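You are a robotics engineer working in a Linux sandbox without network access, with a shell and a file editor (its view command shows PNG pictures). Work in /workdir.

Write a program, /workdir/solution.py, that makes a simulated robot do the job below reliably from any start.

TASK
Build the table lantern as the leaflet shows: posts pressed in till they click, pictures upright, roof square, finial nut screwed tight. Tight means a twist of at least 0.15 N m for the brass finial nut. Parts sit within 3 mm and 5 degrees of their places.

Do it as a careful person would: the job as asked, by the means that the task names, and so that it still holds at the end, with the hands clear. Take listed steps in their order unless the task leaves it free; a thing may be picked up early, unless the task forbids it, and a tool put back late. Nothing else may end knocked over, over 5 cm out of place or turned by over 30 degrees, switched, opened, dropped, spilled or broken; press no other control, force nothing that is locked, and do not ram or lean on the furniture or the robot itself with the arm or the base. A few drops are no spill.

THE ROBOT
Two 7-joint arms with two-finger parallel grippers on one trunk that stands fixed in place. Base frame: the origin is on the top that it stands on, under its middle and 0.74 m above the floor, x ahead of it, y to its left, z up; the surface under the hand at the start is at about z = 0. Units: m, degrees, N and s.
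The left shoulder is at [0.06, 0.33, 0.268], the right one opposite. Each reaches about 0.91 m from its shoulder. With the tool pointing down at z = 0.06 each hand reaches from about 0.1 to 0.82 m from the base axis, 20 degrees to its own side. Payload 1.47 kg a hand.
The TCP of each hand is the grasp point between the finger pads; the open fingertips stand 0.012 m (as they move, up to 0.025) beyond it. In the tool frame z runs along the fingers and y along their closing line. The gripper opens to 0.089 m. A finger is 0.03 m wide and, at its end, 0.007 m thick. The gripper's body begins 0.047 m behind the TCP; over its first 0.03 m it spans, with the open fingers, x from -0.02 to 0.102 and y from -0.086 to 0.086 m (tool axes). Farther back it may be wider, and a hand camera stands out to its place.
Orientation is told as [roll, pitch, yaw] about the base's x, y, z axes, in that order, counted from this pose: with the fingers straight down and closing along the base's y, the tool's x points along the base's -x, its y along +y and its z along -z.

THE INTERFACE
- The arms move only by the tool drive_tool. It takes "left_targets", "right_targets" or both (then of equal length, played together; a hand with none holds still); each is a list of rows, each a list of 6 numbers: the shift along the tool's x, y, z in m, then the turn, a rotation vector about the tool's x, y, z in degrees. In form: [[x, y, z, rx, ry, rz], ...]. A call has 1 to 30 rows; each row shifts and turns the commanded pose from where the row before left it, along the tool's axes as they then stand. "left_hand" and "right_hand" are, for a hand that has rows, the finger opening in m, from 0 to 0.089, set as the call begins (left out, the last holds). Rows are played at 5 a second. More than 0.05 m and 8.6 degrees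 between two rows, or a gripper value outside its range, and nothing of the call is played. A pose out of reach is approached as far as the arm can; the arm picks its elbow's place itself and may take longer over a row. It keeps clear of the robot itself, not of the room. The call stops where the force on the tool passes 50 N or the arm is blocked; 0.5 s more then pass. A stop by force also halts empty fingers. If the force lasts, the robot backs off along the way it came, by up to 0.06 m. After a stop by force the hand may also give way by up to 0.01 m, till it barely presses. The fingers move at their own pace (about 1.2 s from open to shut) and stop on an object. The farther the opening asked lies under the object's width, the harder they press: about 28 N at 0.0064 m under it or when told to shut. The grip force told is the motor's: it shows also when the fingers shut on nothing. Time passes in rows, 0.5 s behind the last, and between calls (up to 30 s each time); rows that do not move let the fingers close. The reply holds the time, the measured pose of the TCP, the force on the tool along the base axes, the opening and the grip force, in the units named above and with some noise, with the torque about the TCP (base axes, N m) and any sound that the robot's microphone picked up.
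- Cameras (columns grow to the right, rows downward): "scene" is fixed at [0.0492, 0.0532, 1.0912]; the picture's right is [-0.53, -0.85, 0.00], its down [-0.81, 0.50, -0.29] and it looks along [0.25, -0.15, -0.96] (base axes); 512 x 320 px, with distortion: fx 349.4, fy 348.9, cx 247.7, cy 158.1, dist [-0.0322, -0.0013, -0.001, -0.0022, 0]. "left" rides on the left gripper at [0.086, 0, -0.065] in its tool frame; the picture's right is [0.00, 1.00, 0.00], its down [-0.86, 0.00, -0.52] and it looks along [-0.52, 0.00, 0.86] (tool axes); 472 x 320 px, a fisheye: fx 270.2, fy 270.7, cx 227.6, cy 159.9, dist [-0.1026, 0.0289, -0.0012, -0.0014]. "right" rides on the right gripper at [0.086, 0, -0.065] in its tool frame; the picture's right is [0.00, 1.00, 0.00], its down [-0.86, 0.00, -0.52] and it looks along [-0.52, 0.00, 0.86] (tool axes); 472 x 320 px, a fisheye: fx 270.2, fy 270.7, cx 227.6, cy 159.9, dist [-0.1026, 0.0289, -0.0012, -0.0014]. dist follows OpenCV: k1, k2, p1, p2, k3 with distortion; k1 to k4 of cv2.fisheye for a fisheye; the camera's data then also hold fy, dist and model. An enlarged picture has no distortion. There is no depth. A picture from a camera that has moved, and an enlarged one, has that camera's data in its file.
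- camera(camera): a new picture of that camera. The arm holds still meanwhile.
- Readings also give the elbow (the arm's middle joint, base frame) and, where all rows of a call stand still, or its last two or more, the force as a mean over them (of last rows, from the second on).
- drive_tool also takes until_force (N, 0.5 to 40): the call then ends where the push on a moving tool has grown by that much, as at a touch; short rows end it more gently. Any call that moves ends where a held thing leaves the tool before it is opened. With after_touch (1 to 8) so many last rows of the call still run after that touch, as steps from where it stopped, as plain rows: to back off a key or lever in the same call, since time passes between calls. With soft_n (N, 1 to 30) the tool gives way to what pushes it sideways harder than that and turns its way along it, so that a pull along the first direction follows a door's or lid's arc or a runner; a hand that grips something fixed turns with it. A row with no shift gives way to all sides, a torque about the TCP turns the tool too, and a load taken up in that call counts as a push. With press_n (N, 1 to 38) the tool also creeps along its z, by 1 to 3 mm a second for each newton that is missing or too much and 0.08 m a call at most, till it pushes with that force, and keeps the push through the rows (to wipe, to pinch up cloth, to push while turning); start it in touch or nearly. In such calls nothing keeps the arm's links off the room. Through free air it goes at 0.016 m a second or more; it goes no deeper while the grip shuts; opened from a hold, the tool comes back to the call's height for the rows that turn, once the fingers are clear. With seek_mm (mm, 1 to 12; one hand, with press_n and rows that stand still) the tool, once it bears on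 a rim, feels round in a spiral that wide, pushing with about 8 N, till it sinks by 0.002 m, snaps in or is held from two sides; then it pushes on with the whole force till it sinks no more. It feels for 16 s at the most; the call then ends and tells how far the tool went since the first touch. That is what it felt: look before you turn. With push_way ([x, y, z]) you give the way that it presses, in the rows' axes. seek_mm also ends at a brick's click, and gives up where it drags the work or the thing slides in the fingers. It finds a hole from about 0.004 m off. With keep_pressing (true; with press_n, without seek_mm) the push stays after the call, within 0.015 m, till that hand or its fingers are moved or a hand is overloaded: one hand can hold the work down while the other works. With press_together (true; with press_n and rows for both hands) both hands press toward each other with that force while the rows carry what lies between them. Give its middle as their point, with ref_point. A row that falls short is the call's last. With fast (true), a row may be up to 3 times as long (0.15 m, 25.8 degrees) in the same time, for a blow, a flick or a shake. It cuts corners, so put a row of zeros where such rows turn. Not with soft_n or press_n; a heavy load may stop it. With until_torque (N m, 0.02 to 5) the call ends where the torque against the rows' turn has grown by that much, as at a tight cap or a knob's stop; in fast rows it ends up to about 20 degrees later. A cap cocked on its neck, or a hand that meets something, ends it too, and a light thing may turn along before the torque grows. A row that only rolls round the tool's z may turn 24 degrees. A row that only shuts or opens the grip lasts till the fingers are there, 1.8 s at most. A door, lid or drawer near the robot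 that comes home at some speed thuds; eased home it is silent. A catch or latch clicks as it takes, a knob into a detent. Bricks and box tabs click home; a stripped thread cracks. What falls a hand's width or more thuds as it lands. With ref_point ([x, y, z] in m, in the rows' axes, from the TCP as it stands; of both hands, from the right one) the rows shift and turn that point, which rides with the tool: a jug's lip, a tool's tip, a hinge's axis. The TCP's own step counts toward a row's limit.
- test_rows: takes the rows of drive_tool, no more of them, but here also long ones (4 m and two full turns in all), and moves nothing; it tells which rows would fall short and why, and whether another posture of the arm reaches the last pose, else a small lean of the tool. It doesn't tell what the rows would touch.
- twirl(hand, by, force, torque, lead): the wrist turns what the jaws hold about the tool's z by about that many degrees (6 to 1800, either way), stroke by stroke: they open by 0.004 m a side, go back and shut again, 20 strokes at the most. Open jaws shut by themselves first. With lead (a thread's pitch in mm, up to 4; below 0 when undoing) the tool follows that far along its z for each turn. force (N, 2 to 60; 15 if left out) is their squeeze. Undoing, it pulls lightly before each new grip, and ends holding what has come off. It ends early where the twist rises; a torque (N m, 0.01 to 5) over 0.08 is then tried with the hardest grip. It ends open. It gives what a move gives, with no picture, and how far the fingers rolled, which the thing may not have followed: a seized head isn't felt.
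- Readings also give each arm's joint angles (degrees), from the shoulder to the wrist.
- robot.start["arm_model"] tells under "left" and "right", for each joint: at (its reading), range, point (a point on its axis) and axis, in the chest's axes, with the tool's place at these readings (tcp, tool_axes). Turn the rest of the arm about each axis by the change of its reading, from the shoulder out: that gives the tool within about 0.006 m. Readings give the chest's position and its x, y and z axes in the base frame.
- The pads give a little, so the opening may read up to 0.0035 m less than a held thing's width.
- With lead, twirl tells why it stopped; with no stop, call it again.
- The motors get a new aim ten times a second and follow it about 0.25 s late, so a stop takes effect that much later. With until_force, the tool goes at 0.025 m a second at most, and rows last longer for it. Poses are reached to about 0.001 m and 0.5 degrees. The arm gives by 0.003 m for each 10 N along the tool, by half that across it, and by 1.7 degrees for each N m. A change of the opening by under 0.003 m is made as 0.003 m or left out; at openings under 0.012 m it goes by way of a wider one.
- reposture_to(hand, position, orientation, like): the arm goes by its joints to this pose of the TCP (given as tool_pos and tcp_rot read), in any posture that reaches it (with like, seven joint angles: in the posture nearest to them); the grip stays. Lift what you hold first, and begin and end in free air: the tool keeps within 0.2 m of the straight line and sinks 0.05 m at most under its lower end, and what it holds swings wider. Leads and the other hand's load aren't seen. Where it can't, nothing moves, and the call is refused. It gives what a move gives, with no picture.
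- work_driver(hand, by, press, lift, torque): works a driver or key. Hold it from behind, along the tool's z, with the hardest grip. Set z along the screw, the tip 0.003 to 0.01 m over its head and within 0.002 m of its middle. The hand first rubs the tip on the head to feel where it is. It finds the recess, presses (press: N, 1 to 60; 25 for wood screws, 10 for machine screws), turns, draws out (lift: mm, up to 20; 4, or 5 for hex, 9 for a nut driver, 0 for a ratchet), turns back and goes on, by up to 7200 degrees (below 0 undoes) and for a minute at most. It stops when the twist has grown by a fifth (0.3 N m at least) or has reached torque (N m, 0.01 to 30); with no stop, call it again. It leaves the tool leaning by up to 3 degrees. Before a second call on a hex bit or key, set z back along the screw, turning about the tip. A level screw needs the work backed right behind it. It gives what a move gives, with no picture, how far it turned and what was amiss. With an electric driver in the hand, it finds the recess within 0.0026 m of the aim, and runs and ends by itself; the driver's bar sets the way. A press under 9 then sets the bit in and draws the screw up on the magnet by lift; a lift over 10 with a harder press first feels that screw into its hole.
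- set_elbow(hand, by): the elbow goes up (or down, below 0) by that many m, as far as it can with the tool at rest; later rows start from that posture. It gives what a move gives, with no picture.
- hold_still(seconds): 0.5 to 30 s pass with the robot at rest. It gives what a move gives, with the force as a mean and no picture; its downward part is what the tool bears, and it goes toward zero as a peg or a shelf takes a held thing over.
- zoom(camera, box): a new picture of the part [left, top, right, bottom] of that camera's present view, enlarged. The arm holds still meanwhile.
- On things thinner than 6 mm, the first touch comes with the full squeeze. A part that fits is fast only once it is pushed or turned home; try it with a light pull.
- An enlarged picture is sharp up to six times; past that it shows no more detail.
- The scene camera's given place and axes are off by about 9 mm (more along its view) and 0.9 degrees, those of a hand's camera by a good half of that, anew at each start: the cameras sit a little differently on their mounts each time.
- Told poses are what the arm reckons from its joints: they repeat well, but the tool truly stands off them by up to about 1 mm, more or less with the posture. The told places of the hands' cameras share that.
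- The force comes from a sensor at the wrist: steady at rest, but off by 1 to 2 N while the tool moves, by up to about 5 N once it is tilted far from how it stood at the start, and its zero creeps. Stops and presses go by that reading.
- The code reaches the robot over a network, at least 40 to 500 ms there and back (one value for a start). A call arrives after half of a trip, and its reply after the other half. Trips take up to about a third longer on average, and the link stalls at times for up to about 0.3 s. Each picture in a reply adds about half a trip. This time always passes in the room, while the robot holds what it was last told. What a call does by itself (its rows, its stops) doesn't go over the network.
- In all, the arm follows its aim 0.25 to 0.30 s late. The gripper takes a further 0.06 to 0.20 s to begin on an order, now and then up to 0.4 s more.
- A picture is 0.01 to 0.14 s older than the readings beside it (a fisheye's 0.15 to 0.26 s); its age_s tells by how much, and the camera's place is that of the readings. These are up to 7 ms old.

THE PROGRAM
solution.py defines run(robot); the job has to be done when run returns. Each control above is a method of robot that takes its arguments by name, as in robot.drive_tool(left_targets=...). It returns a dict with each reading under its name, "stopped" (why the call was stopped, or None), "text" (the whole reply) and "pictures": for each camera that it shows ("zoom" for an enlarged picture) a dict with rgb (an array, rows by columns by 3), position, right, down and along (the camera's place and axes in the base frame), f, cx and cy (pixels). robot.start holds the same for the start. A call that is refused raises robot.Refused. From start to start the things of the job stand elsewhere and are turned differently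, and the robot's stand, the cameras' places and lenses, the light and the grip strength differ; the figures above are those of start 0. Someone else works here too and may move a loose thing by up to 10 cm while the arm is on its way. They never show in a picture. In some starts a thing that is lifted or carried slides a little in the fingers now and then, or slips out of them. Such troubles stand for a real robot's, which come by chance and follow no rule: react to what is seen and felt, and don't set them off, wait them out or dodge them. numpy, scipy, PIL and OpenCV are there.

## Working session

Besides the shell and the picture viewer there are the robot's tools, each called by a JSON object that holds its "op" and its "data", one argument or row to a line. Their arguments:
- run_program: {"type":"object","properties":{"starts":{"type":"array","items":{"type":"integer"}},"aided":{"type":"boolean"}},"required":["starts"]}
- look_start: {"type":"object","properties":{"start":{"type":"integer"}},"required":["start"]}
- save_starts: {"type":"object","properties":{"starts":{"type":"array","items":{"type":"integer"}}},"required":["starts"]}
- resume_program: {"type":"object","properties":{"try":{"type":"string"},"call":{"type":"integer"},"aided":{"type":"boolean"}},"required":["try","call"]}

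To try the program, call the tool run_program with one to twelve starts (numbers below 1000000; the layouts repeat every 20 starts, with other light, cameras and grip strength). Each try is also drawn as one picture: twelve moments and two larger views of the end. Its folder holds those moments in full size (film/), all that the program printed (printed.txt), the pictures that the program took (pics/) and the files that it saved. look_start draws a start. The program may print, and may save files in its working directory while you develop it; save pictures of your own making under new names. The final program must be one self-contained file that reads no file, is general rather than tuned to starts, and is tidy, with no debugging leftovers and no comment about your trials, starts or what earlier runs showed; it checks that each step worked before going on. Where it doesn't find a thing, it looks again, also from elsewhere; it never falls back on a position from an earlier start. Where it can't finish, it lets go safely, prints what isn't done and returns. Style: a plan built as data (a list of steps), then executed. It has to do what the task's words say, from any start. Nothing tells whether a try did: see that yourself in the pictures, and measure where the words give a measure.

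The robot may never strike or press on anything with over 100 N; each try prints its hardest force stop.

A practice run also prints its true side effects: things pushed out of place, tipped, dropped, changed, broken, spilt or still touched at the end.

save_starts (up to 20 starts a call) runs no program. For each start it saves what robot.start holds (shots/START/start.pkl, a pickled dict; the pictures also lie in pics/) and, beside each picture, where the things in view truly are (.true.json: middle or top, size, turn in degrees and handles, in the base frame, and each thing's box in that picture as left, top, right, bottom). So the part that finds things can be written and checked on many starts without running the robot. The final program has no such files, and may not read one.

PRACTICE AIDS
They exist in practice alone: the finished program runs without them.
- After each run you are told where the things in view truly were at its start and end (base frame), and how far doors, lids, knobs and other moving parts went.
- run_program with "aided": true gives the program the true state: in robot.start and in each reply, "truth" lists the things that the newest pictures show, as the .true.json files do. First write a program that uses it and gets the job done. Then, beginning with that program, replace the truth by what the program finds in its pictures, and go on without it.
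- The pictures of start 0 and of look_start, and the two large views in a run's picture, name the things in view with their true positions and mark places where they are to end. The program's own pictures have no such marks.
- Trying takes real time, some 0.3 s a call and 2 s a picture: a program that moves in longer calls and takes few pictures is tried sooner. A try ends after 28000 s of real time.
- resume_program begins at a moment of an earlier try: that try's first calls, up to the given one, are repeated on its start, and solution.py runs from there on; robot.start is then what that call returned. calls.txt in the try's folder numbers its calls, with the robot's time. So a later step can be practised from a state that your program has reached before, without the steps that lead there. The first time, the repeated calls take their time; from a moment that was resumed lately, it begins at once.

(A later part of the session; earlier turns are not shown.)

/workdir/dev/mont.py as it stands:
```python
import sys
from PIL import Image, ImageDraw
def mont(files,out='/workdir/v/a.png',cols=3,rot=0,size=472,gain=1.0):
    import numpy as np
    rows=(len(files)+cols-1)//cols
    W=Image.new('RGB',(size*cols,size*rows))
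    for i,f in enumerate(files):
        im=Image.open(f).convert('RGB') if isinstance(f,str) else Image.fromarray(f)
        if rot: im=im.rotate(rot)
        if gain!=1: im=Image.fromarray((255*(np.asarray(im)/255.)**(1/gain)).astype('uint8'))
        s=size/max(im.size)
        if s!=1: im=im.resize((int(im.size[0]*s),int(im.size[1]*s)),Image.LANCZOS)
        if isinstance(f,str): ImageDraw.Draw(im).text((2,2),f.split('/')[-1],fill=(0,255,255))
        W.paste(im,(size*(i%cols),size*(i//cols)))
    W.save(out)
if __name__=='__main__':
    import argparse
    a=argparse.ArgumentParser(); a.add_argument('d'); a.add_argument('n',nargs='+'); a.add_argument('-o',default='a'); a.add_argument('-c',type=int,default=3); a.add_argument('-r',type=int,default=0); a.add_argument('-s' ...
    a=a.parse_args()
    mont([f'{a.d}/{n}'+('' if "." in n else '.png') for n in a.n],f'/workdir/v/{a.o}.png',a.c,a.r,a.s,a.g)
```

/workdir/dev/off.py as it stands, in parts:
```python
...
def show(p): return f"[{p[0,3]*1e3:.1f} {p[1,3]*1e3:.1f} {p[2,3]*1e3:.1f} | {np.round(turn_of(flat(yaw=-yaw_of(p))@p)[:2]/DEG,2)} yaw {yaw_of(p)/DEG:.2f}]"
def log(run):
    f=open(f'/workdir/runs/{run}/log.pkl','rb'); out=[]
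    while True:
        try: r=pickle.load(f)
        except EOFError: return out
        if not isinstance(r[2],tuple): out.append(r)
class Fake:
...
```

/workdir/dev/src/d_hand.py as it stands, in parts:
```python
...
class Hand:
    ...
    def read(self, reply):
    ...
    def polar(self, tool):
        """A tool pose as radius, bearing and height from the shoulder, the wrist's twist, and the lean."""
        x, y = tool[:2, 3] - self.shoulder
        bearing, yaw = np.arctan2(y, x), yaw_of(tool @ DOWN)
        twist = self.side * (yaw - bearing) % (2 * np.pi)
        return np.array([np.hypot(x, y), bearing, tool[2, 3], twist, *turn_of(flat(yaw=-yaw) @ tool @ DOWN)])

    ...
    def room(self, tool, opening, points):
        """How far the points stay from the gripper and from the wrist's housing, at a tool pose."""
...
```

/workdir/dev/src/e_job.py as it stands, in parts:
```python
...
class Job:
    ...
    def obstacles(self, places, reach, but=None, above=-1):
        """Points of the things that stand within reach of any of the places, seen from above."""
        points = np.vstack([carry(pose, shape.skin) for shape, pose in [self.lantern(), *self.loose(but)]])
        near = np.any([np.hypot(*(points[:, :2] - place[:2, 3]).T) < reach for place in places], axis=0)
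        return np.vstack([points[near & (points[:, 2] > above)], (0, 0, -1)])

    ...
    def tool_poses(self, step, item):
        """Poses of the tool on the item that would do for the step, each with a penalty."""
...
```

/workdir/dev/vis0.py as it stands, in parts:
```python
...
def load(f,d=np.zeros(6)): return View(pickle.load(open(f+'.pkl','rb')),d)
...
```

```bash
cd /workdir; awk '/=== REAL/{f=1} f' runs/040_start308/dev.txt | awk '/STEP post 4/{f=1} /STEP panel 1/{f=0} f' | cut -c1-380 | head -70
```

```text
STEP post 4
  #306 661s set_e l0 by=0.3 p=[305.8,-159.7,280.0] r=[0.1,0.0,14.7] F=[0.1,-0.5,0.4] T=[0.07,0.01,0.01] o=40.0 g=0.2 J=[32,17,36,91,-10,76,-95] left hand out of reach,approached as far as the arm can: row 1
    chose left [490.2 257.9 142.0 | [0. 0.] yaw 78.0] pen 0 polar [ 0.44 87.53] room 96.3 cost 68.6
  #308 665s drive l17 left_hand=0.04 p=[490.4,257.5,250.7] r=[-0.1,0.2,77.8] F=[0.0,-0.4,0.2] T=[0.06,0.0,0.0] o=40.0 g=0.1 J=[0,-7,9,121,2,66,-94] 
    fit 309 POST [490.6 259.3 8.0 | [0. 0.] yaw 77.6] d=[ 1.4 -0.1  0. ] [ 0.   0.  -0.4] score 0.90 n 99
  #310 668s drive l3 until_force=6 p=[491.1,259.8,210.7] r=[-0.1,0.2,77.8] F=[0.3,-0.5,0.2] T=[0.07,0.04,0.01] o=40.0 g=0.1 J=[0,-5,9,126,1,59,-94] 
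  #311 672s drive l4 until_force=6 p=[491.3,259.3,142.5] r=[-0.1,0.2,77.7] F=[0.0,-0.1,0.1] T=[0.03,-0.01,0.0] o=40.0 g=0.1 J=[0,0,9,132,0,48,-93] 
  #312 674s drive l2 left_hand=0.0 p=[491.2,259.2,142.2] r=[0.0,0.0,77.6] F=[0.1,-0.2,0.3] T=[0.04,0.02,-0.01] o=18.0 g=27.7 J=[0,0,9,132,0,48,-93] 
  #313 675s drive l4  p=[490.9,259.4,172.7] r=[0.0,0.0,77.6] F=[0.2,-0.3,-0.3] T=[0.05,0.02,0.0] o=18.0 g=28.4 J=[0,-2,9,129,0,53,-94] 
  #314 test: left hand would fall short: row 7, 8, 9 (row 7: the arm would meet the other arm; short by 0.059 m and 0.0 degrees; no clear posture reaches the last pose from here; it does with the tool turned by [-15.0, -4.0, 0.0] degrees about the base axes)
  #315 682s drive l30  p=[210.0,-183.2,268.9] r=[0.1,-0.3,14.2] F=[-0.3,-0.3,0.0] T=[0.05,-0.04,0.0] o=18.0 g=27.7 J=[38,14,41,96,-10,73,-85] left hand out of reach,approached as far as the arm can: row 27 (row 27: the arm would meet the other arm; short by 0.03 m and 0.0 degrees)
post 4: the left hand did not get where it was sent
=== state r315 at call 315
  #316 684s hold_ l0 seconds=1.5 p=[210.0,-183.1,269.0] r=[0.2,-0.3,14.2] F=[-0.1,-0.4,0.0] T=[0.06,-0.01,0.0] o=18.0 g=27.6 J=[38,14,41,96,-10,73,-85] 
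  #317 691s drive l30  p=[357.2,527.9,376.1] r=[0.2,-0.1,121.3] F=[-0.4,-0.2,-0.4] T=[0.05,-0.07,0.0] o=18.0 g=27.5 J=[-17,-23,-12,115,-5,88,-87] 
  #318 693s drive l5  p=[271.6,582.7,379.8] r=[0.1,0.0,138.1] F=[0.1,-0.6,0.0] T=[0.1,0.0,0.0] o=18.0 g=27.9 J=[-26,-29,-17,118,-8,90,-83] 
  #319 694s drive l4  p=[272.2,582.8,409.9] r=[0.1,0.0,138.0] F=[-0.3,-0.5,-0.3] T=[0.08,-0.05,0.0] o=18.0 g=28.2 J=[-26,-28,-17,112,-8,95,-83] 
  #320 test: left hand would fall short: row 7, 8, 9 (row 7: the arm would meet the other arm; short by 0.057 m and 0.0 degrees; no clear posture reaches the last pose from here; it does with the tool turned by [-15.0, -4.0, 0.0] degrees about the base axes)
  #321 702s drive l30  p=[210.1,-182.8,358.8] r=[0.1,0.2,14.4] F=[0.5,-0.1,-0.6] T=[0.05,0.06,0.0] o=18.0 g=27.5 J=[41,15,40,80,-10,88,-86] 
  #322 703s drive l7  p=[209.4,-182.6,268.9] r=[0.1,0.2,14.4] F=[0.1,-0.3,-0.2] T=[0.05,0.0,0.01] o=18.0 g=28.3 J=[39,14,40,96,-9,73,-86] left hand out of reach,approached as far as the arm can: row 4 (row 4: the arm would meet the other arm; short by 0.028 m and 0.0 degrees)
post 4: the left hand did not get where it was sent
=== state r322 at call 322
  #323 705s hold_ l0 seconds=1.5 p=[209.4,-182.8,269.4] r=[0.1,0.2,14.4] F=[0.1,-0.1,-0.3] T=[0.02,0.01,0.0] o=18.0 g=28.4 J=[39,14,40,96,-9,73,-86] 
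  #324 712s drive l30  p=[357.6,526.2,377.1] r=[-0.2,0.2,121.9] F=[-0.2,-0.2,-0.6] T=[0.04,-0.03,-0.01] o=18.0 g=28.1 J=[-19,-23,-11,115,-4,88,-87] 
  #325 714s drive l5  p=[272.1,582.2,379.9] r=[0.2,0.1,138.1] F=[0.2,0.0,0.0] T=[0.01,0.02,0.0] o=18.0 g=28.0 J=[-26,-29,-17,118,-8,90,-83] 
  #326 716s drive l4  p=[272.0,582.4,410.0] r=[0.2,0.1,138.0] F=[-0.1,-0.2,-0.5] T=[0.03,-0.03,0.0] o=18.0 g=28.1 J=[-26,-28,-17,112,-8,95,-83] 
  #327 test: left hand would fall short: row 7, 8, 9 (row 7: the arm would meet the other arm; short by 0.056 m and 0.0 degrees; no clear posture reaches the last pose from here; it does with the tool turned by [-15.0, -4.0, 0.0] degrees about the base axes)
  #328 723s drive l30  p=[212.4,-182.8,358.5] r=[0.0,0.1,14.8] F=[0.1,-0.3,-0.2] T=[0.05,-0.01,0.0] o=18.0 g=27.5 J=[41,15,40,80,-10,88,-85] 
  #329 724s drive l7  p=[211.4,-183.0,267.1] r=[0.0,0.1,14.8] F=[-0.1,-0.3,-0.1] T=[0.05,-0.02,0.01] o=18.0 g=27.6 J=[39,14,40,96,-9,73,-85] left hand out of reach,approached as far as the arm can: row 4 (row 4: the arm would meet the other arm; short by 0.027 m and 0.0 degrees)
post 4: the left hand did not get where it was sent
=== state r329 at call 329
  #330 727s hold_ l0 seconds=1.5 p=[211.4,-183.2,267.3] r=[0.0,0.1,14.8] F=[-0.2,-0.4,-0.1] T=[0.07,-0.02,0.01] o=18.0 g=27.7 J=[39,14,40,96,-9,73,-85] 
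  #331 734s drive l30  p=[361.7,526.8,378.5] r=[-0.1,0.2,121.4] F=[-0.2,-0.2,-0.1] T=[0.04,-0.03,0.01] o=18.0 g=27.8 J=[-20,-22,-11,114,-4,88,-88] 
  #332 735s drive l5  p=[273.0,581.9,380.7] r=[-0.1,0.0,138.2] F=[-0.1,-0.2,-0.2] T=[0.04,-0.02,0.0] o=18.0 g=28.3 J=[-27,-29,-16,118,-8,90,-83] 
  #333 737s drive l4  p=[273.4,582.3,410.1] r=[-0.1,0.0,138.1] F=[-0.1,-0.1,-0.5] T=[0.01,-0.02,0.0] o=18.0 g=27.8 J=[-26,-28,-16,112,-8,95,-83] 
  #334 test: left hand would fall short: row 7, 8, 9 (row 7: the arm would meet the other arm; short by 0.054 m and 0.0 degrees; no clear posture reaches the last pose from here; it does with the tool turned by [-15.0, -4.0, 0.0] degrees about the base axes)
  #336 744s drive l30  p=[213.7,-183.9,357.9] r=[0.1,-0.3,104.7] F=[-0.1,-0.3,-0.5] T=[0.05,-0.01,0.0] o=18.0 g=28.2 J=[35,17,48,79,-13,89,6] 
  #337 747s drive l7  p=[213.0,-183.7,210.6] r=[0.1,-0.1,104.7] F=[-0.2,-0.3,-0.1] T=[0.05,-0.04,0.0] o=18.0 g=27.7 J=[33,18,45,103,-14,65,8] 
    fit 338 POST [212.7 -183.3 74.5 | [0.1 0. ] yaw 104.7] d=[ 0.5 -0.1 16. ] [0.  0.1 0. ] score 0.79 n 107
    in hand moved [-0.3 -0.1  1.9] [ 0.  0. -0.]
    fit 339 BASE+SOCK+CAND+POST [272.3 -219.6 -0.0 | [0. 0.] yaw -165.6] d=[-0.3  0.3  0. ] [ 0.   0.  -0.1] score 0.95 n 169
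  #340 750s drive l4  p=[213.1,-184.3,171.4] r=[0.1,-0.1,104.7] F=[0.0,-0.2,-0.2] T=[0.03,0.0,0.0] o=18.0 g=28.0 J=[34,21,44,106,-17,60,10] 
  #341 752s drive l10 until_force=4 p=[212.5,-184.4,153.8] r=[0.1,0.0,104.5] F=[-1.4,-1.1,0.5] T=[-0.02,0.11,0.0] o=18.0 g=27.4 J=[35,22,43,108,-18,57,10] stopped in row 7 (left hand): FORCE
    touch [-0.8 -0.6 1.7 | [0.1 0. ] yaw 0.1]
  #342 756s drive l21 until_force=19 p=[212.7,-187.0,136.3] r=[-0.1,0.5,104.6] F=[-2.4,1.6,1.5] T=[0.01,0.03,-0.01] o=18.0 g=28.0 J=[36,24,42,108,-20,54,12] heard: snap / stopped in row 16 (left hand): FORCE
    touch [-4.5 -0.7 -15.8 | [-0.1  0.5] yaw 0.2]
  #343 758s drive l2 left_hand=0.04 p=[212.8,-187.1,136.4] r=[-0.1,0.5,104.6] F=[0.4,0.0,0.4] T=[0.01,0.01,0.0] o=40.0 g=0.1 J=[36,24,42,108,-20,54,12] 
  #344 760s drive l7  p=[212.2,-186.7,249.8] r=[-0.1,0.5,104.6] F=[-0.1,-0.3,-0.2] T=[0.04,-0.03,0.0] o=40.0 g=0.2 J=[34,16,45,98,-12,70,7] 
=== state s6 at call 344
```

```bash
cd /workdir; cat dev/src/a_geom.py | sed -n 1,320p
```

```text
"""Builds the table lantern of the leaflet: socket, candle, posts, panels, top frame, roof, nut.

Parts are found in the hand cameras by colour and measured by fitting their edges. Each camera is
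first calibrated on the lantern's base. Lengths are in metres, angles in radians unless named.
"""
import contextlib
import functools
import itertools
from collections import Counter, namedtuple

import cv2
import numpy as np
from scipy.spatial import ConvexHull
from scipy.spatial.transform import Rotation

DEG = np.pi / 180
QUARTER = np.pi / 2
MM = 0.001


class Trouble(Exception):
    """A step went wrong in a way that a fresh attempt may mend."""


class Lost(Trouble):
    """A thing is not where it was thought to be."""


class Stuck(Trouble):
    """An arm did not get where it was sent."""


# ---------------------------------------------------------------- poses (4 x 4 matrices)

def pose_of(position=(0, 0, 0), turn=(0, 0, 0)):
    pose = np.eye(4)
    pose[:3, :3] = Rotation.from_rotvec(np.array(turn, float)).as_matrix()
    pose[:3, 3] = position
    return pose


def flat(x=0.0, y=0.0, z=0.0, yaw=0.0):
    return pose_of((x, y, z), (0, 0, yaw))


def inverse(pose):
    return np.linalg.inv(pose)


def carry(pose, points):
    return np.asarray(points, float) @ pose[:3, :3].T + pose[:3, 3]


def shifted(pose, shift):
    return pose_of(shift) @ pose


def raised(pose, height):
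    return shifted(pose, (0, 0, height))


def turn_of(pose):
    return Rotation.from_matrix(pose[:3, :3]).as_rotvec()


def yaw_of(pose):
    return np.arctan2(pose[1, 0] - pose[0, 1], pose[0, 0] + pose[1, 1])


def lean_of(pose):
    return np.arccos(np.clip(pose[2, 2], -1, 1))


def upright(pose):
    return flat(*pose[:3, 3], yaw_of(pose))


def wrap(angle, period=2 * np.pi):
    return (angle + period / 2) % period - period / 2


def apart(a, b):
    """Distance between two poses, seen from above."""
    return np.hypot(*(a[:2, 3] - b[:2, 3]))


DOWN = np.diag([-1.0, 1, -1, 1])        # the tool with its fingers down, closing along y
CORNERS = [(1, 1), (-1, 1), (-1, -1), (1, -1)]


# ---------------------------------------------------------------- shapes of the parts

Item = namedtuple("Item", "shape pose")


def line(a, b, count, trim=0.1):
    """Samples of a straight edge: rows of point and direction."""
    a, b = np.array(a, float), np.array(b, float)
    steps = np.linspace(trim, 1 - trim, count)[:, None]
    return np.hstack([a + (b - a) * steps, np.tile((b - a) / np.linalg.norm(b - a), (count, 1))])


def outline(half_x, half_y, z, count, at=(0, 0), trim=0.1):
    ends = [(at[0] + i * half_x, at[1] + j * half_y, z) for i, j in CORNERS]
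    return np.vstack([line(ends[k - 1], ends[k], count, trim) for k in range(4)])


def ring(radius, z, count, at=(0, 0)):
    a = np.arange(count) * 2 * np.pi / count
    return np.column_stack([at[0] + radius * np.cos(a), at[1] + radius * np.sin(a), np.full(count, z),
                            -np.sin(a), np.cos(a), np.zeros(count)])


def block(half_x, half_y, low, high, at=(0, 0)):
    return np.array([(at[0] + i * half_x, at[1] + j * half_y, z) for i, j in CORNERS for z in (low, high)])


def drum(*levels, at=(0, 0)):
    """Corner points of a round body, from pairs of radius and height."""
    return np.vstack([ring(radius, z, 20, at)[:, :3] for radius, z in levels])


def skin_of(solid, spacing=6 * MM):
    """Points spread over the surface of a convex solid."""
    points = []
    for corners in solid[ConvexHull(solid).simplices]:
        count = int(np.ceil(np.linalg.norm(corners - np.roll(corners, 1, axis=0), axis=1).max() / spacing))
        shares = np.array([(i, j, count - i - j) for i in range(count + 1) for j in range(count + 1 - i)])
        points.append(shares @ corners / count)
    points = np.vstack(points)
    return points[np.unique((points / spacing * 2).round(), axis=0, return_index=True)[1]]


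def wall_outline(wall, eye):
    """Edge samples where a smooth round wall turns away from the eye: along its bands and round its bends."""
    radii, heights = wall.T
    level = radii[:-1] + np.diff(radii) * (eye[2] - heights[:-1]) / np.diff(heights)
    distance, bearing = np.hypot(*eye[:2]), np.arctan2(eye[1], eye[0])
    for k, ((r0, z0), (r1, z1)) in enumerate(zip(wall, wall[1:])):
        if distance > abs(level[k]) + 0.15 * abs(eye[2] - z1):
            for a in bearing + np.arccos(level[k] / distance) * np.array([-1, 1]):
                x, y = np.cos(a), np.sin(a)
                yield line((r0 * x, r0 * y, z0), (r1 * x, r1 * y, z1), 8 if z1 - z0 > 0.012 else 4)
        if k:
            bend = ring(r0, z0, int(r0 / 0.00035))
            toward = bend[:, :2] @ eye[:2] / r0
            yield bend[(toward > level[k - 1]) != (toward > level[k])]


def spots(xs, ys, zs):
    return np.array(list(itertools.product(xs, ys, zs)), float)


class Shape:
    """A rigid thing, given in mm: its sharp edges, its convex solids and its round walls.

    A wall is a list of pairs of radius and height. `probes` tell the thing by colour: each is a colour,
    points, and a weight that is negative where the colour should be absent.
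    """

    def __init__(self, edges, solids, walls=(), probes=()):
        self.probes = [(colour, points[:, :3] * MM, weight) for colour, points, weight in probes]
        self.colour = probes[0][0] if probes else None
        self.edges = np.vstack(edges) * [MM, MM, MM, 1, 1, 1] if edges else np.zeros((0, 6))
        self.walls = [np.array(wall) * MM for wall in walls]
        self.solids = [solid * MM for solid in solids]
        self.faces = [np.unique(ConvexHull(solid).equations.round(7), axis=0) for solid in self.solids]
        self.points = np.vstack(self.solids)
        self.top = self.points[:, 2].max()
        self.radius = np.hypot(*self.points[:, :2].T).max()

    def skin(self):
        return np.vstack([skin_of(solid) for solid in self.solids])

    def samples(self, eye):
        """The edges, with the outlines of the round walls as they show from the eye."""
        return np.vstack([self.edges, *(row for wall in self.walls for row in wall_outline(wall, eye))])

    def hides(self, points, eye):
        """Which of the points lie behind this shape, seen from the eye; all in its own frame."""
        hidden = np.zeros(len(points), bool)
        for faces in self.faces:
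            start = points @ faces[:, :3].T + faces[:, 3] + 0.25 * MM
            slope = (eye - points) @ faces[:, :3].T
            cross = -start / np.where(np.abs(slope) < 1e-12, 1e-12, slope)
            enters = np.where(slope < 0, cross, 0).max(axis=1)
            leaves = np.where(slope >= 0, cross, 1).min(axis=1)
            hidden |= np.maximum(enters, 0) < np.minimum(leaves, 1)
        return hidden


class Group:
    """Several shapes fixed to one another, used like one.

    Only edges within the `levels` count, and only the colours of the `marks`, if any are given.
    """

    def __init__(self, items, levels=(-1, 1), marks=()):
        self.items, self.levels = list(items), levels
        marks = marks or self.items
        self.probes = [(colour, carry(pose, points), weight / len(marks))
                       for shape, pose in marks for colour, points, weight in shape.probes]
        self.points = np.vstack([carry(pose, shape.points) for shape, pose in self.items])
        self.top = self.points[:, 2].max()
        self.radius = np.hypot(*self.points[:, :2].T).max()

    @property
    def skin(self):
        return np.vstack([carry(pose, shape.skin) for shape, pose in self.items])

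    def samples(self, eye):
        rows = [(shape.samples(carry(inverse(pose), eye)), pose) for shape, pose in self.items]
        edges = np.vstack([np.hstack([carry(pose, e[:, :3]), e[:, 3:] @ pose[:3, :3].T]) for e, pose in rows])
        return edges[(edges[:, 2] >= self.levels[0]) & (edges[:, 2] <= self.levels[1])]

    def hides(self, points, eye):
        return np.any([shape.hides(carry(inverse(pose), points), carry(inverse(pose), eye))
                       for shape, pose in self.items], axis=0)


def post_edges():
    edges = [ring(2.2, 167, 10), ring(4, 163, 12), outline(6, 6, 0, 4)]
    for i, j in CORNERS:
        edges.append(outline(3.2, 3.2, 153.7, 3, at=(5.8 * i, 5.8 * j), trim=0.25))
        edges.append(line((8.8 * i, 8.8 * j, 14), (8.8 * i, 8.8 * j, 154), 14, 0.03))
        edges.append(line((6 * i, 6 * j, 0), (6 * i, 6 * j, 14), 3))
        edges.append(line((3 * i, 9 * j, 14), (9 * i, 9 * j, 14), 2, 0.3))
        edges.append(line((9 * i, 3 * j, 14), (9 * i, 9 * j, 14), 2, 0.3))
    return edges


HOLES = [(50 * i, 50 * j) for i, j in CORNERS]
BASE = Shape([outline(68, 68, 30, 16, trim=0.05), ring(24, 30, 32)]
             + [outline(6.3, 6.3, 30, 4, hole, 0.25) for hole in HOLES],
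             [block(68, 68, 12, 30), block(75, 75, 0, 12)],
             probes=[("red", np.vstack([outline(61, 61, 30, 5), ring(35, 30, 12)]), 1),
                     ("red", outline(84, 84, 30, 5), -0.6), ("red", ring(12, 20, 6), -0.4)])
SOCKET = Shape([ring(23.1, 34, 40), ring(20.25, 34, 40), ring(23.1, 1, 40)],
               [drum((23.1, 1), (23.1, 34), (22, 0))], walls=[[(23.1, 2), (23.1, 34)]],
               probes=[("brass", np.vstack([ring(18, 30, 10), ring(8, 20, 3)]), 1), ("brass", ring(36, 20, 10), -1)])
CANDLE = Shape([ring(17, 61.5, 40), ring(18.3, 1.5, 40)],
               [drum((17.3, 0), (18.3, 1.5), (18.5, 59), (17, 61.5)), drum((2, 61.5), (4.4, 67), (0.5, 80))],
               walls=[[(18.3, 2), (18.5, 59), (17, 61.5)], [(2.5, 62.5), (4.4, 67), (0.8, 79)]],
               probes=[("white", np.vstack([ring(12, 60, 8), ring(8, 30, 4)]), 1), ("white", ring(34, 40, 10), -1)])
POST = Shape(post_edges(),
             [block(6, 6, 0, 14), block(5, 5, 14, 154), drum((4, 154), (4, 163), (2.2, 167))]
             + [block(3.2, 3.2, 14, 154, (5.8 * i, 5.8 * j)) for i, j in CORNERS], walls=[[(4, 154), (4, 163)]],
             probes=[("brown", spots([0], [0], range(40, 150, 16)), 1), ("brown", ring(24, 136, 8), -0.5),
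                     ("brown", ring(24, 56, 8), -0.5)])
PANEL = Shape([line((-44.5, 1.8 * j, z), (44.5, 1.8 * j, z), 16, 0.03) for j in (-1, 1) for z in (0, 139)]
              + [line((44.5 * i, -1.8, z), (44.5 * i, 1.8, z), 12, 0.3) for i in (-1, 1) for z in (0, 139)]
              + [line((44.5 * i, 1.8 * j, 0), (44.5 * i, 1.8 * j, 139), 14, 0.03) for i, j in CORNERS],
              [block(44.5, 1.8, 0, 139)],
              probes=[("red", spots([-36, -12, 12, 36], [-3, 3], [136]), 1), ("red", spots([-42, 42], [0], [88, 112]), 0.5),
                      ("red", spots([-24, 0, 24], [-22, 22], [136]), -1), ("red", spots([-58, 58], [0], [112, 136]), -0.4)])
FRAME = Shape([outline(64, 64, 16, 16, trim=0.05), outline(64, 64, 0, 8), ring(2.7, 72, 12)]
              + [outline(14, 36, 16, 8, (26 * i, 0)) for i in (-1, 1)]
              + [ring(4.8, 16, 12, hole) for hole in HOLES],
              [block(12, 64, 0, 16, (x, 0)) for x in (-52, 0, 52)]
              + [block(64, 14, 0, 16, (0, y)) for y in (-50, 50)] + [drum((3, 16), (3, 72))], walls=[[(3, 16), (3, 71)]],
              probes=[("red", outline(56, 56, 16, 5), 1), ("red", outline(76, 76, 16, 5), -0.6),
                      ("red", spots([-26, 26], [-20, 0, 20], [8]), -0.4)])
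ROOF = Shape([outline(75, 75, 4, 20, trim=0.03), ring(4, 44, 16), ring(15, 44, 16)],
             [np.vstack([block(75, 75, 0, 4), block(18, 18, 27, 28)]), drum((15, 28), (15, 44))],
             probes=[("black", np.vstack([outline(68, 68, 8, 5), ring(40, 20, 8)]), 1), ("black", outline(86, 86, 0, 5), -1)])
NUT = Shape([ring(12.8, 0, 36), ring(3, 0, 12)],
            [drum((12.8, 0), (12.8, 17), (9, 24), (2, 30))], walls=[[(12.8, 0), (12.8, 17), (9, 24), (2, 30)]],
            probes=[("brass", ring(6, 14, 6), 1), ("brass", ring(22, 14, 10), -1)])
POST_HOLDER = Shape([outline(100, 30, 22, 16)], [block(100, 30, 0, 22)],
                    probes=[("brown", spots([-125, 125], [0], [56, 136]), -1)])
PANEL_HOLDER = Shape([outline(50, 95, 30, 16)], [block(50, 95, 0, 30)],
                     probes=[("red", spots([-30, 0, 30], [-124, -116, 116, 124], [144]), -2)])
LEAFLET = Shape([line((-97, -210, 0), (-97, 210, 0), 30)],
                [np.vstack([block(97, 210, 0, 2), block(2, 210, 263, 265, (55, 0))])],
                probes=[("white", spots([-97 + 0.57 * z], range(-200, 201, 50), [z]), 1 / 3) for z in (10, 60, 120)]
                + [("white", spots([-112], range(-200, 201, 50), [0]), -0.5), ("white", spots([-80, -60], [-225, 225], [40]), -0.5)])
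ROUND = (SOCKET, CANDLE, NUT)

# What is to be found on the table besides the base. Things that stand together form one lot.
LOTS = {
    "leaflet": [Item(LEAFLET, flat())],
    "panels": [Item(PANEL_HOLDER, flat())] + [Item(PANEL, flat(0, y, 0.006)) for y in (-0.072, -0.024, 0.024, 0.072)],
    "posts": [Item(POST_HOLDER, flat())] + [Item(POST, flat(x, 0, 0.008)) for x in (-0.075, -0.025, 0.025, 0.075)],
    "frame": [Item(FRAME, flat())],
    "roof": [Item(ROOF, flat())],
    "candle": [Item(CANDLE, flat())],
    "socket": [Item(SOCKET, flat())],
    "nut": [Item(NUT, flat())],
}


def fingertip(opening):
    """How far the fingertips stand beyond the TCP."""
    return 0.0255 - 0.0135 * ((opening - 0.012) / 0.077) ** 2


def finger_shape(opening):
    """The fingers in the tool's frame, a little swollen, for telling what they hide."""
    gap, tip = opening / 2 / MM, fingertip(opening) / MM
    solids = []
    for side in (-1, 1):
        solids.append(block(17, 5, tip - 44, tip + 2, (0, side * (gap + 4))))
        solids.append(block(14, 9, tip - 50, tip - 2, (0, side * (gap + 9))))
        solids.append(block(19, 45, -60, tip - 38, (0, side * (gap + 41))))
    return Shape([], solids + [block(37, 60, -120, -44)])


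def gripper_boxes(opening):
    """Boxes round the gripper and all the space behind it: from x, to x, half width, and z of the front."""
    half, tip = opening / 2, fingertip(opening)
    return [(-0.016, 0.016, half + 0.009, tip), (-0.016, 0.016, half + 0.019, tip - 0.025),
            (-0.02, 0.02, half + 0.036, tip - 0.048), (-0.037, 0.037, min(half + 0.05, 0.087), -0.04),
            (0, 0.108, 0.03, -0.047), (-0.057, 0.05, 0.055, -0.08)]


def gripper_corners(opening):
    return np.vstack([spots([back, front], [-side, side], [end]) for back, front, side, end in gripper_boxes(opening)])
```

```bash
cd /workdir; cat dev/src/b_vision.py dev/src/c_find.py; cat dev/off.py dev/ed.py
```

```text
# ---------------------------------------------------------------- pictures and edge fitting

Fit = namedtuple("Fit", "pose score count")
X, Y, Z, ROLL, PITCH, YAW = range(6)    # the freedoms of a pose


class View:
    """A picture with its camera, whose `told` pose is corrected by `mount`."""

    def __init__(self, picture, told, mount, in_front=()):
        self.told = told
        self.focal = np.array([picture["f"], picture.get("fy", picture["f"])])
        self.centre = np.array([picture["cx"], picture["cy"]])
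        self.fisheye = picture["dist"] if picture.get("model") == "fisheye" else None
        self.rgb = np.asarray(picture["rgb"])
        self.size = np.array(self.rgb.shape[1::-1])
        self.tone = 16 * np.sqrt(self.rgb.astype(np.float32) + 8)
        self.smooth = cv2.GaussianBlur(self.tone, (0, 0), 1.0)
        self.in_front, self.maps = list(in_front), {}
        self.set_mount(mount)

    def set_mount(self, mount):
        self.pose = self.told @ pose_of(mount[:3], mount[3:])
        self.eye = self.pose[:3, 3]

    def project(self, points):
        local = (points - self.eye) @ self.pose[:3, :3]
        if self.fisheye is None:
            scale = 1 / np.maximum(local[..., 2], 1e-6)
        else:
            radius = np.hypot(local[..., 0], local[..., 1]) + 1e-12
            angle = np.minimum(np.arctan2(radius, local[..., 2]), 1.4)
            scale = angle * np.polyval([*self.fisheye[::-1], 1], angle ** 2) / radius
        return local[..., :2] * scale[..., None] * self.focal + self.centre

    def pixel_size(self, point):
        return np.linalg.norm(point - self.eye) / self.focal[0]

    def shows(self, points, items=()):
        """Which of the points are in the picture and behind none of the items."""
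        pixels = self.project(points)
        seen = np.all((pixels > 4) & (pixels < self.size - 5), axis=1)
        for shape, pose in [*items, *self.in_front]:
            back = inverse(pose)
            seen[seen] = ~shape.hides(carry(back, points[seen]), carry(back, self.eye))
        return seen

    def visible_edges(self, item, others):
        """The item's edge samples that show, in its own frame."""
        edges = item.shape.samples(carry(inverse(item.pose), self.eye))
        return edges[self.shows(carry(item.pose, edges[:, :3]), [item, *others])]

    def project_edges(self, edges, pose):
        """Pixels of the edge samples, and the edges' normals in the picture."""
        pixels = self.project(carry(pose, edges[:, :3]))
        along = self.project(carry(pose, edges[:, :3] + 0.1 * MM * edges[:, 3:])) - pixels
        along /= np.linalg.norm(along, axis=1, keepdims=True) + 1e-12
        return pixels, along[:, ::-1] * [-1, 1]

    def edge_offsets(self, pixels, normals, spread):
        """How far along each normal the likeliest edge lies, and how strong it is."""
        steps = np.arange(-2 * spread - 2, 2 * spread + 2.1, 0.5)
        across = pixels[:, None] + normals[:, None] * steps[None, :, None]
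        profile = sum(sample(self.smooth, across + k * (normals[:, ::-1] * [1, -1])[:, None]) for k in (-2, 0, 2))
        slope = np.linalg.norm(profile[:, 2:] - profile[:, :-2], axis=2) / 3
        before, here, after, steps = slope[:, :-2], slope[:, 1:-1], slope[:, 2:], steps[2:-2]
        merit = ((here >= before) & (here > after)) * here ** 0.7 * np.exp(-0.5 * (steps / spread) ** 2)
        best = np.arange(len(pixels)), merit.argmax(axis=1)
        bend = np.minimum(before[best] - 2 * here[best] + after[best], -1e-6)
        offset = steps[best[1]] + np.clip(0.25 * (before[best] - after[best]) / bend, -0.5, 0.5)
        return offset, here[best] * (merit[best] > 0)

    def edge_maps(self, blur):
        """Edge strength across each of eight directions."""
        if blur in self.maps:
            return self.maps[blur]
        image = cv2.GaussianBlur(self.tone, (0, 0), max(1.0, blur / 2))
        dx, dy = (cv2.Sobel(image, cv2.CV_32F, *order) / 8 for order in ((1, 0), (0, 1)))
        maps = []
        for a in np.arange(8) * np.pi / 8:
            across = np.linalg.norm(dx * np.cos(a) + dy * np.sin(a), axis=2)
            along = np.linalg.norm(dy * np.cos(a) - dx * np.sin(a), axis=2)
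            strength = np.maximum(across - 0.5 * along, 0)
            maps.append(cv2.GaussianBlur(255 * strength / (strength + 5), (0, 0), blur / 2))
        return self.maps.setdefault(blur, np.round(maps).astype(np.uint8))


def sample(image, pixels):
    pixels = pixels.astype(np.float32)
    return cv2.remap(image, pixels[..., 0], pixels[..., 1], cv2.INTER_LINEAR, borderMode=cv2.BORDER_REPLICATE)


def nudged(pose, change, frame):
    """The pose shifted along and turned about the axes of a frame."""
    return frame @ pose_of(change[:3], change[3:]) @ inverse(frame) @ pose


def grid_search(views, item, spans, others, frame, budget=3000, finest=0.5 * MM):
    """The pose, within the span of each freedom, at which the item's edges meet most edges.

    Returns it with the mean strength of these edges and the step of the grid.
    """
    offset = inverse(frame) @ item.pose
    levers = [1, 1, 1, *(np.linalg.norm(np.cross(axis, carry(offset, item.shape.points)), axis=1).max() for axis in np.eye(3))]
    travel = np.array([spans[k] * levers[k] for k in spans])
    pixel = min(view.pixel_size(frame[:3, 3]) for view in views)
    step = max(finest, pixel, (np.prod(2 * travel) / budget) ** (1 / len(spans)))
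    axes = [np.linspace(-spans[k], spans[k], 2 * int(np.ceil(t / step)) + 1) for k, t in zip(spans, travel)]
    changes = np.zeros((np.prod([len(axis) for axis in axes]), 6))
    changes[:, list(spans)] = list(itertools.product(*axes))
    turns, shifts = frame[:3, :3] @ Rotation.from_rotvec(changes[:, 3:]).as_matrix(), carry(frame, changes[:, :3])
    total, count = np.zeros(len(changes)), 1
    for view in views:
        edges = view.visible_edges(item, others)
        if len(edges) == 0:
            continue
        normals = view.project_edges(edges, item.pose)[1]
        way = np.round(np.arctan2(normals[:, 1], normals[:, 0]) * 8 / np.pi).astype(int) % 8
        maps = view.edge_maps(max(1, round(0.7 * step / view.pixel_size(frame[:3, 3]))))
        points, count = carry(offset, edges[:, :3]), count + len(edges)
        for first in range(0, len(changes), 50):
            some = slice(first, first + 50)
            pixels = view.project(points @ turns[some].transpose(0, 2, 1) + shifts[some, None])
            pixels = np.clip(pixels + 0.5, 0, view.size - 1).astype(int)
            total[some] += maps[way, pixels[..., 1], pixels[..., 0]].sum(axis=1)
    return nudged(item.pose, changes[total.argmax()], frame), total.max() / count, step


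def edge_weights(offsets, strengths, spread):
    return np.clip(strengths / 8 - 0.2, 0, 1) / (1 + (2 * offsets / spread) ** 2) ** 2


def fit(views, item, spans, others=(), frame=None):
    """Fits an item to the pictures. `spans` tells, for each freedom that it has, how far it may be off.

    The freedoms are those of `frame`, or else the item's own. The score is the share of its visible edges
    that the pictures bear out.
    """
    frame, free = item.pose if frame is None else frame, list(spans)
    pose, _, step = grid_search(views, item, spans, others, frame)
    if step > 1.2 * max(MM, views[0].pixel_size(frame[:3, 3])):
        pose, _, step = grid_search(views, Item(item.shape, pose), {k: spans[k] / 2.5 for k in free}, others, frame)
    prior = np.diag([1 / spans[k] ** 2 for k in free])
    moved = np.zeros(len(free))
    for turn, slack in enumerate(np.geomspace(step, 0.3 * MM, 7)):
        if turn % 3 == 0:
            shown = [(view, view.visible_edges(Item(item.shape, pose), others)) for view in views]
            shown = [(view, edges) for view, edges in shown if len(edges)]
        normal, pull, borne = prior.copy(), -prior @ moved, []
        for view, edges in shown:
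            spread = max(1.5, slack / view.pixel_size(frame[:3, 3]))
            pixels, normals = view.project_edges(edges, pose)
            offsets, strengths = view.edge_offsets(pixels, normals, spread)
            slopes = np.column_stack([
                ((view.project(carry(nudged(pose, np.eye(6)[k] * 1e-5, frame), edges[:, :3])) - pixels)
                 * normals).sum(axis=1) / 1e-5 for k in free])
            weighted = slopes.T * edge_weights(offsets, strengths, spread)
            normal, pull = normal + weighted @ slopes, pull + weighted @ offsets
            borne += list((np.abs(offsets) < spread) & (strengths > 2.5))
        change = np.zeros(6)
        change[free] = np.linalg.solve(normal, pull)
        moved += change[free]
        pose = nudged(pose, change, frame)
    return Fit(pose, float(np.mean(borne)) if borne else 0.0, len(borne))


def calibrate(views, sightings):
    """The camera's mount and the base's pose that agree best with all the views of the base.

    `sightings` holds the base's pose as fitted to each view alone. The arm is allowed a small error of
    its own in each view. Returns the mount, the pose and the share of the edges that were borne out.
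    """
    yaw = yaw_of(sightings[0])
    start = np.array([0, 0, 0, 0, 0, 0, *sightings[0][:2, 3], yaw, *np.zeros(3 * len(views))])
    prior = np.diag(1 / np.array([4 * MM] * 3 + [0.4 * DEG] * 3 + [1] * 3 + [0.1 * MM] * 3 * len(views)) ** 2)
    x = start.copy()

    def pose_in(k, x):
        views[k].set_mount(x[:6])
        return shifted(flat(x[6], x[7], 0, x[8]), x[9 + 3 * k:12 + 3 * k])

    for turn in range(5):
        normal, pull, borne = prior.copy(), prior @ (start - x), []
        for k, view in enumerate(views):
            seen = pose_in(k, x) if turn else sightings[k] @ flat(yaw=round((yaw - yaw_of(sightings[k])) / QUARTER) * QUARTER)
            edges = view.visible_edges(Item(BASE, seen), ())
            pixels, normals = view.project_edges(edges, seen)
            offsets, strengths = view.edge_offsets(pixels, normals, 2.0)
            targets = pixels + normals * offsets[:, None]

            def misses(x):
                points = carry(pose_in(k, x), edges[:, :3])
                return ((targets - view.project(points)) * normals).sum(axis=1)

            slopes = np.column_stack([(misses(x - 1e-6 * unit) - misses(x)) / 1e-6 for unit in np.eye(len(x))])
            weighted = slopes.T * edge_weights(offsets, strengths, 2.0)
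            normal, pull = normal + weighted @ slopes, pull + weighted @ misses(x)
            borne += list((np.abs(offsets) < 1.5) & (strengths > 2.5))
        x += np.linalg.solve(normal, pull)
    return x[:6], flat(x[6], x[7], 0, x[8]), float(np.mean(borne))


# ---------------------------------------------------------------- finding things on the table

CELL = 4 * MM
GRID = np.stack(np.meshgrid(np.arange(-0.04, 0.84, CELL), np.arange(-0.8, 0.6, CELL), indexing="ij"), axis=2)
COLOURS = ("red", "brown", "brass", "white", "black")


def ramp(value, low, high):
    return np.clip((value - low) / (high - low), 0, 1)


def colour_maps(view, masked):
    """How much each pixel has of each colour, judged against the table's; the last map tells if it counts."""
    logs = np.log(view.rgb.astype(np.float32) + 6)
    shades = np.dstack([logs[..., 0] - logs[..., 1], logs[..., 1] - logs[..., 2], logs.mean(axis=2)])
    table = spots(np.arange(0.1, 0.55, 0.02), np.arange(-0.66, 0.45, 0.02), [0])
    shades -= np.median(sample(shades, view.project(table[view.shows(table)])[None])[0], axis=0)
    warm, yellow, light = shades.transpose(2, 0, 1)
    glare = ramp(view.rgb[..., 1].astype(np.float32), 225, 245) * ramp(view.rgb[..., 0].astype(np.float32), 245, 252)
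    counts = np.ones_like(light)
    for shape, pose in [*view.in_front, *masked]:
        for solid in shape.solids:
            pixels = view.project(carry(pose, skin_of(solid, 0.02)))
            cv2.fillConvexPoly(counts, cv2.convexHull(pixels.astype(np.int32)), 0)
    maps = [ramp(warm - 0.5 * yellow, 0.06, 0.16),
            ramp(-light, 0.4, 0.8) * ramp(warm, 0.06, 0.16),
            np.maximum(ramp(yellow, 0.25, 0.55) * ramp(yellow - warm, 0.15, 0.45), glare),
            ramp(-yellow, 0.04, 0.1) * ramp(-warm, 0.02, 0.06) * ramp(light, -0.6, -0.3),
            ramp(-light, 0.4, 0.8) * ramp(warm, 0.25, 0.15) * ramp(yellow, 0.4, 0.2), 1]
    return np.array([cv2.GaussianBlur(counts * colour, (0, 0), 0.8) for colour in maps], np.float32)


class Survey:
    """Wide pictures of the table, laid over one another level by level, but for the `masked` items."""

    def __init__(self, views, masked=()):
        self.views, self.maps, self.layers = views, [colour_maps(view, masked) for view in views], {}

    def layer(self, z):
        """The share of the pictures that show each colour at each cell, at about the given height."""
        level = round(z / 0.008)
        if level not in self.layers:
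            points = np.dstack([GRID, np.full(GRID.shape[:2], level * 0.008)])
            total = 0
            for view, maps in zip(self.views, self.maps):
                pixels = view.project(points).astype(np.float32)
                total = total + np.array([cv2.remap(image, pixels, None, cv2.INTER_LINEAR) for image in maps])
            self.layers[level] = dict(zip(COLOURS, total[:-1] / np.maximum(total[-1], 1.3)))
        return self.layers[level]

    def colour_score(self, shape, pose):
        """How well the colours at that pose agree with the shape's."""
        score = 0
        for colour, points, weight in shape.probes:
            for point in carry(pose, points):
                cell = np.clip((point[:2] - GRID[0, 0]) / CELL, 0, np.array(GRID.shape[:2]) - 1).round().astype(int)
                score += self.layer(point[2])[colour][tuple(cell)] * weight / len(points)
        return score

    def candidates(self, shape, yaws, taken):
        """Poses at which the shape's colours show, the best first, clear of the `taken` items."""
        rows, columns = GRID.shape[:2]
        best, turn = np.zeros((2, rows, columns), np.float32)
        for yaw in yaws:
            score = np.zeros_like(best)
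            for colour, points, weight in shape.probes:
                for x, y, z in carry(flat(yaw=yaw), points):
                    i, j = round(x / CELL), round(y / CELL)
                    part = self.layer(z)[colour][max(i, 0):rows + min(i, 0), max(j, 0):columns + min(j, 0)]
                    score[max(-i, 0):rows - max(i, 0), max(-j, 0):columns - max(j, 0)] += part * (weight / len(points))
            turn[score > best] = yaw
            best = np.maximum(best, score)
        for other, pose in taken:
            cells = (carry(pose, other.points)[:, 1::-1] - GRID[0, 0, ::-1]) / CELL
            border = cv2.convexHull(cells.round().astype(np.int32))
            cv2.polylines(cv2.fillConvexPoly(best, border, 0), [border], True, 0, round(0.024 / CELL))
        while best.max() > 0:
            cell = np.unravel_index(best.argmax(), best.shape)
            yield flat(*GRID[cell], 0, turn[cell])
            best[np.linalg.norm(GRID - GRID[cell], axis=2) < 0.03] = 0

    def find(self, lot, taken):
        """The items of a lot where they show best, after their merits, which are about 1.5 for a clear find."""
        group = Group([Item(shape, inverse(lot[0].pose) @ pose) for shape, pose in lot])
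        spans, yaws = {X: 8 * MM, Y: 8 * MM}, [0.0]
        if lot[0].shape not in ROUND:
            spans[YAW] = 0.014 / group.radius
            yaws = np.arange(0, 2 * np.pi, 1.5 * CELL / group.radius)
        finds = []
        for pose in [*itertools.islice(self.candidates(group, yaws, taken), 3), lot[0].pose]:
            pose = fit(self.views, Item(group, pose), spans, taken).pose
            items, merits = [Item(shape, pose @ offset) for shape, offset in group.items], []
            for k, (shape, pose) in enumerate(items):
                play = {Y: 2 * MM, ROLL: 2.5 * DEG} if shape is PANEL else {X: 2 * MM, Y: 2 * MM}
                found = fit(self.views, items[k], play, taken + items[:k] + items[k + 1:])
                items[k] = Item(shape, found.pose)
                merits.append(self.colour_score(shape, found.pose) + found.score)
            finds.append((merits, items))
        return max(finds, key=lambda find: find[0][0] + np.mean(find[0][1:] or 0))

    def strays(self, kind, near):
        """Where the colours tell of a part that has fallen near a place, the likeliest first."""
        shape, found = kind.shape, []
        for tilt in {0, 90} & set(kind.tilts):
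            group = Group([Item(shape, resting(shape, pose_of(turn=(0, tilt * DEG, 0))))])
            yaws = [0.0] if shape in ROUND and not tilt else np.arange(0, 2 * np.pi, 2 * CELL / group.radius)
            for pose in itertools.islice(self.candidates(group, yaws, []), 4):
                found.append((self.colour_score(group, pose) / (1 + (apart(pose, near) / 0.3) ** 2), pose))
        places = []
        for _, pose in sorted(found, key=lambda entry: -entry[0]):
            places += [pose] * all(apart(pose, place) > 0.03 for place in places)
        return places


def resting(shape, turn):
    """The pose of a turned shape that rests on the table, with its middle over the origin."""
    pose = turn @ flat(z=-shape.top / 2)
    return raised(pose, -carry(pose, shape.points)[:, 2].min())


def overlaps(item, others):
    """Whether an item would have to share its space with any of the others."""
    points = carry(item.pose, item.shape.skin)
    for shape, pose in others:
        local = carry(inverse(pose), points)
        depth = np.max([-(local @ faces[:, :3].T + faces[:, 3]).max(axis=1) for faces in shape.faces], axis=0)
        if np.mean(depth > 4 * MM) > 0.08 or shape is item.shape and apart(pose, item.pose) < 0.012:
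            return True
    return False


def locate(views, kind, place, others):
    """Fits a part that rests at about the given place, tilted any way, and is none of the others."""
    shape, fits = kind.shape, [Fit(place, 0, 0)]
    slack, size = 0.004 + 0.1 * shape.radius, max(shape.radius, shape.top / 2)
    others = [other for other in others if apart(other.pose, place) < other.shape.radius + 0.15]
    wide = {X: 0.012 + 0.15 * shape.top, Y: 0.012 + 0.15 * shape.top, Z: 0.016}
    narrow = {X: 3 * MM, Y: 3 * MM, Z: 3 * MM, ROLL: slack / size, PITCH: slack / size}
    narrow.update({} if shape in ROUND else {YAW: 0.6 * slack / shape.radius})
    for tilt in np.array(kind.tilts) * DEG:
        ways = np.arange(0, 2 * np.pi, slack / size / max(np.sin(tilt), 1e-3))
        spins = [0] if shape in ROUND or tilt == QUARTER else np.arange(0, kind.period, slack / shape.radius)
        guesses = []
        for way, spin in itertools.product(ways, spins):
            pose = raised(place @ resting(shape, flat(yaw=way) @ pose_of(turn=(0, tilt, 0)) @ flat(yaw=spin)), 0.013)
            guesses.append(grid_search(views, Item(shape, pose), wide, others, place, finest=slack / 2))
        for pose, _, _ in sorted(guesses, key=lambda guess: -guess[1])[:4]:
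            found = fit(views, Item(shape, pose), narrow, others, pose @ flat(z=shape.top / 2))
            fits += [found] * (found.count > 60 and not overlaps(Item(shape, found.pose), others))
        best = max(fits, key=lambda found: (found.score - 0.35) * found.count)
        if best.score > 0.8 and shape not in ROUND:
            break
    return best


"""offline helpers: load the current source and logs"""
import glob,pickle,sys,json,os
sys.path.insert(0,'/workdir/dev')
exec(''.join(open(p).read() for p in sorted(glob.glob('/workdir/dev/src/[a-y]_*.py'))))
from mont import mont
def overlay(view, item, others=(), col=(0, 255, 0), im=None, k=1.5):
    if im is None: im = cv2.resize((255 * (view.rgb / 255.) ** 0.7).astype('uint8'), None, fx=k, fy=k, interpolation=cv2.INTER_CUBIC)
    e = view.visible_edges(item, others)
    for u in view.project(carry(item.pose, e[:, :3])):
        cv2.circle(im, tuple(int(round((c * k + (k-1)/2) * 16)) for c in u), 18, col, -1, cv2.LINE_AA, 4)
    return im
def show(p): return f"[{p[0,3]*1e3:.1f} {p[1,3]*1e3:.1f} {p[2,3]*1e3:.1f} | {np.round(turn_of(flat(yaw=-yaw_of(p))@p)[:2]/DEG,2)} yaw {yaw_of(p)/DEG:.2f}]"
def log(run):
    f=open(f'/workdir/runs/{run}/log.pkl','rb'); out=[]
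    while True:
        try: r=pickle.load(f)
        except EOFError: return out
        if not isinstance(r[2],tuple): out.append(r)
class Fake:
    def __init__(s,start): s.start=start
def view_of(L,n,name,mount):
    h=Hand(Fake(L[0][2]),name); h.mount=np.array(mount)
    k=n-1
    while name+'_tool_pos' not in L[k][2] or L[k][0] in('zoom','camera'): k-=1
    h.read(L[k][2]); p=list(L[n][2]['pictures'].values())[0]
    return View(p,h.pose@h.camera,h.mount,[Item(finger_shape(h.opening),h.pose)]),h
def edit(p):
    global s,path
    path='/workdir/'+p; s=open(path).read()
def rep(a,b,n=1):
    global s
    assert s.count(a)==n,(a,s.count(a))
    s=s.replace(a,b)
def between(a,b,new):
    global s
    i=s.index(a); j=s.index(b,i); s=s[:i]+new+s[j:]
def save(): open(path,'w').write(s)
```

```bash
cd /workdir; cat > dev/t32.py <<'E'
exec(open('/workdir/dev/off.py').read())
def undump(items): return [Item(globals()[s], p) for s, p in items]
def job_of(run,name):
    L=log(run); st=pickle.load(open(f'/workdir/runs/{run}/states/{name}.pkl','rb'))
    job=Job(Fake(L[0][2])); job.base,job.lots,job.built=st['base'],{k:undump(v) for k,v in st['lots'].items()},undump(st['built'])
    job.stray=st.get('stray'); job.far,job.right=st['walls']; job.missing=st['missing']
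    for h,d in zip(job.hands,st['hands']): h.mount,h.aim,h.pose=d['mount'],d['aim'],d['aim']
    return job,L
if __name__=='__main__':
    job,L=job_of('040_start311','s8'); step=PLAN[8]
    for it in job.lots['panels']:
        print(show(it.pose))
        if it.shape is PANEL:
            ob=job.obstacles([it.pose],.3,it)
            for tool,pen in job.tool_poses(step,it):
                print('   ',pen,[ (round(h.room(tool,.024,ob)*1e3,1), round(h.polar(tool)[3]/DEG)) for h in job.hands])
E
python3 dev/t32.py
```

```text
[357.6 -367.0 0.0 | [0. 0.] yaw -91.60]
[286.8 -364.7 6.0 | [-2.64  0.  ] yaw -91.60]
    0 [(np.float64(0.5), 83), (np.float64(0.5), 340)]
    0 [(np.float64(0.5), 263), (np.float64(0.5), 160)]
    0.0065 [(np.float64(0.5), 83), (np.float64(0.5), 340)]
    0.0065 [(np.float64(0.5), 263), (np.float64(0.5), 160)]
    0.007 [(np.float64(0.5), 83), (np.float64(0.5), 340)]
    0.007 [(np.float64(0.5), 263), (np.float64(0.5), 160)]
    0.011 [(np.float64(0.5), 83), (np.float64(0.5), 340)]
    0.011 [(np.float64(0.5), 264), (np.float64(0.5), 159)]
[335.2 -366.0 6.1 | [ 3.57 -0.  ] yaw -91.60]
    0 [(np.float64(0.5), 84), (np.float64(0.5), 337)]
    0 [(np.float64(0.5), 264), (np.float64(0.5), 157)]
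    0.0065 [(np.float64(0.5), 84), (np.float64(0.5), 337)]
    0.0065 [(np.float64(0.5), 263), (np.float64(0.5), 158)]
    0.007 [(np.float64(0.5), 83), (np.float64(0.5), 338)]
    0.007 [(np.float64(0.5), 264), (np.float64(0.5), 157)]
    0.011 [(np.float64(0.5), 85), (np.float64(0.5), 337)]
    0.011 [(np.float64(0.5), 263), (np.float64(0.5), 158)]
```

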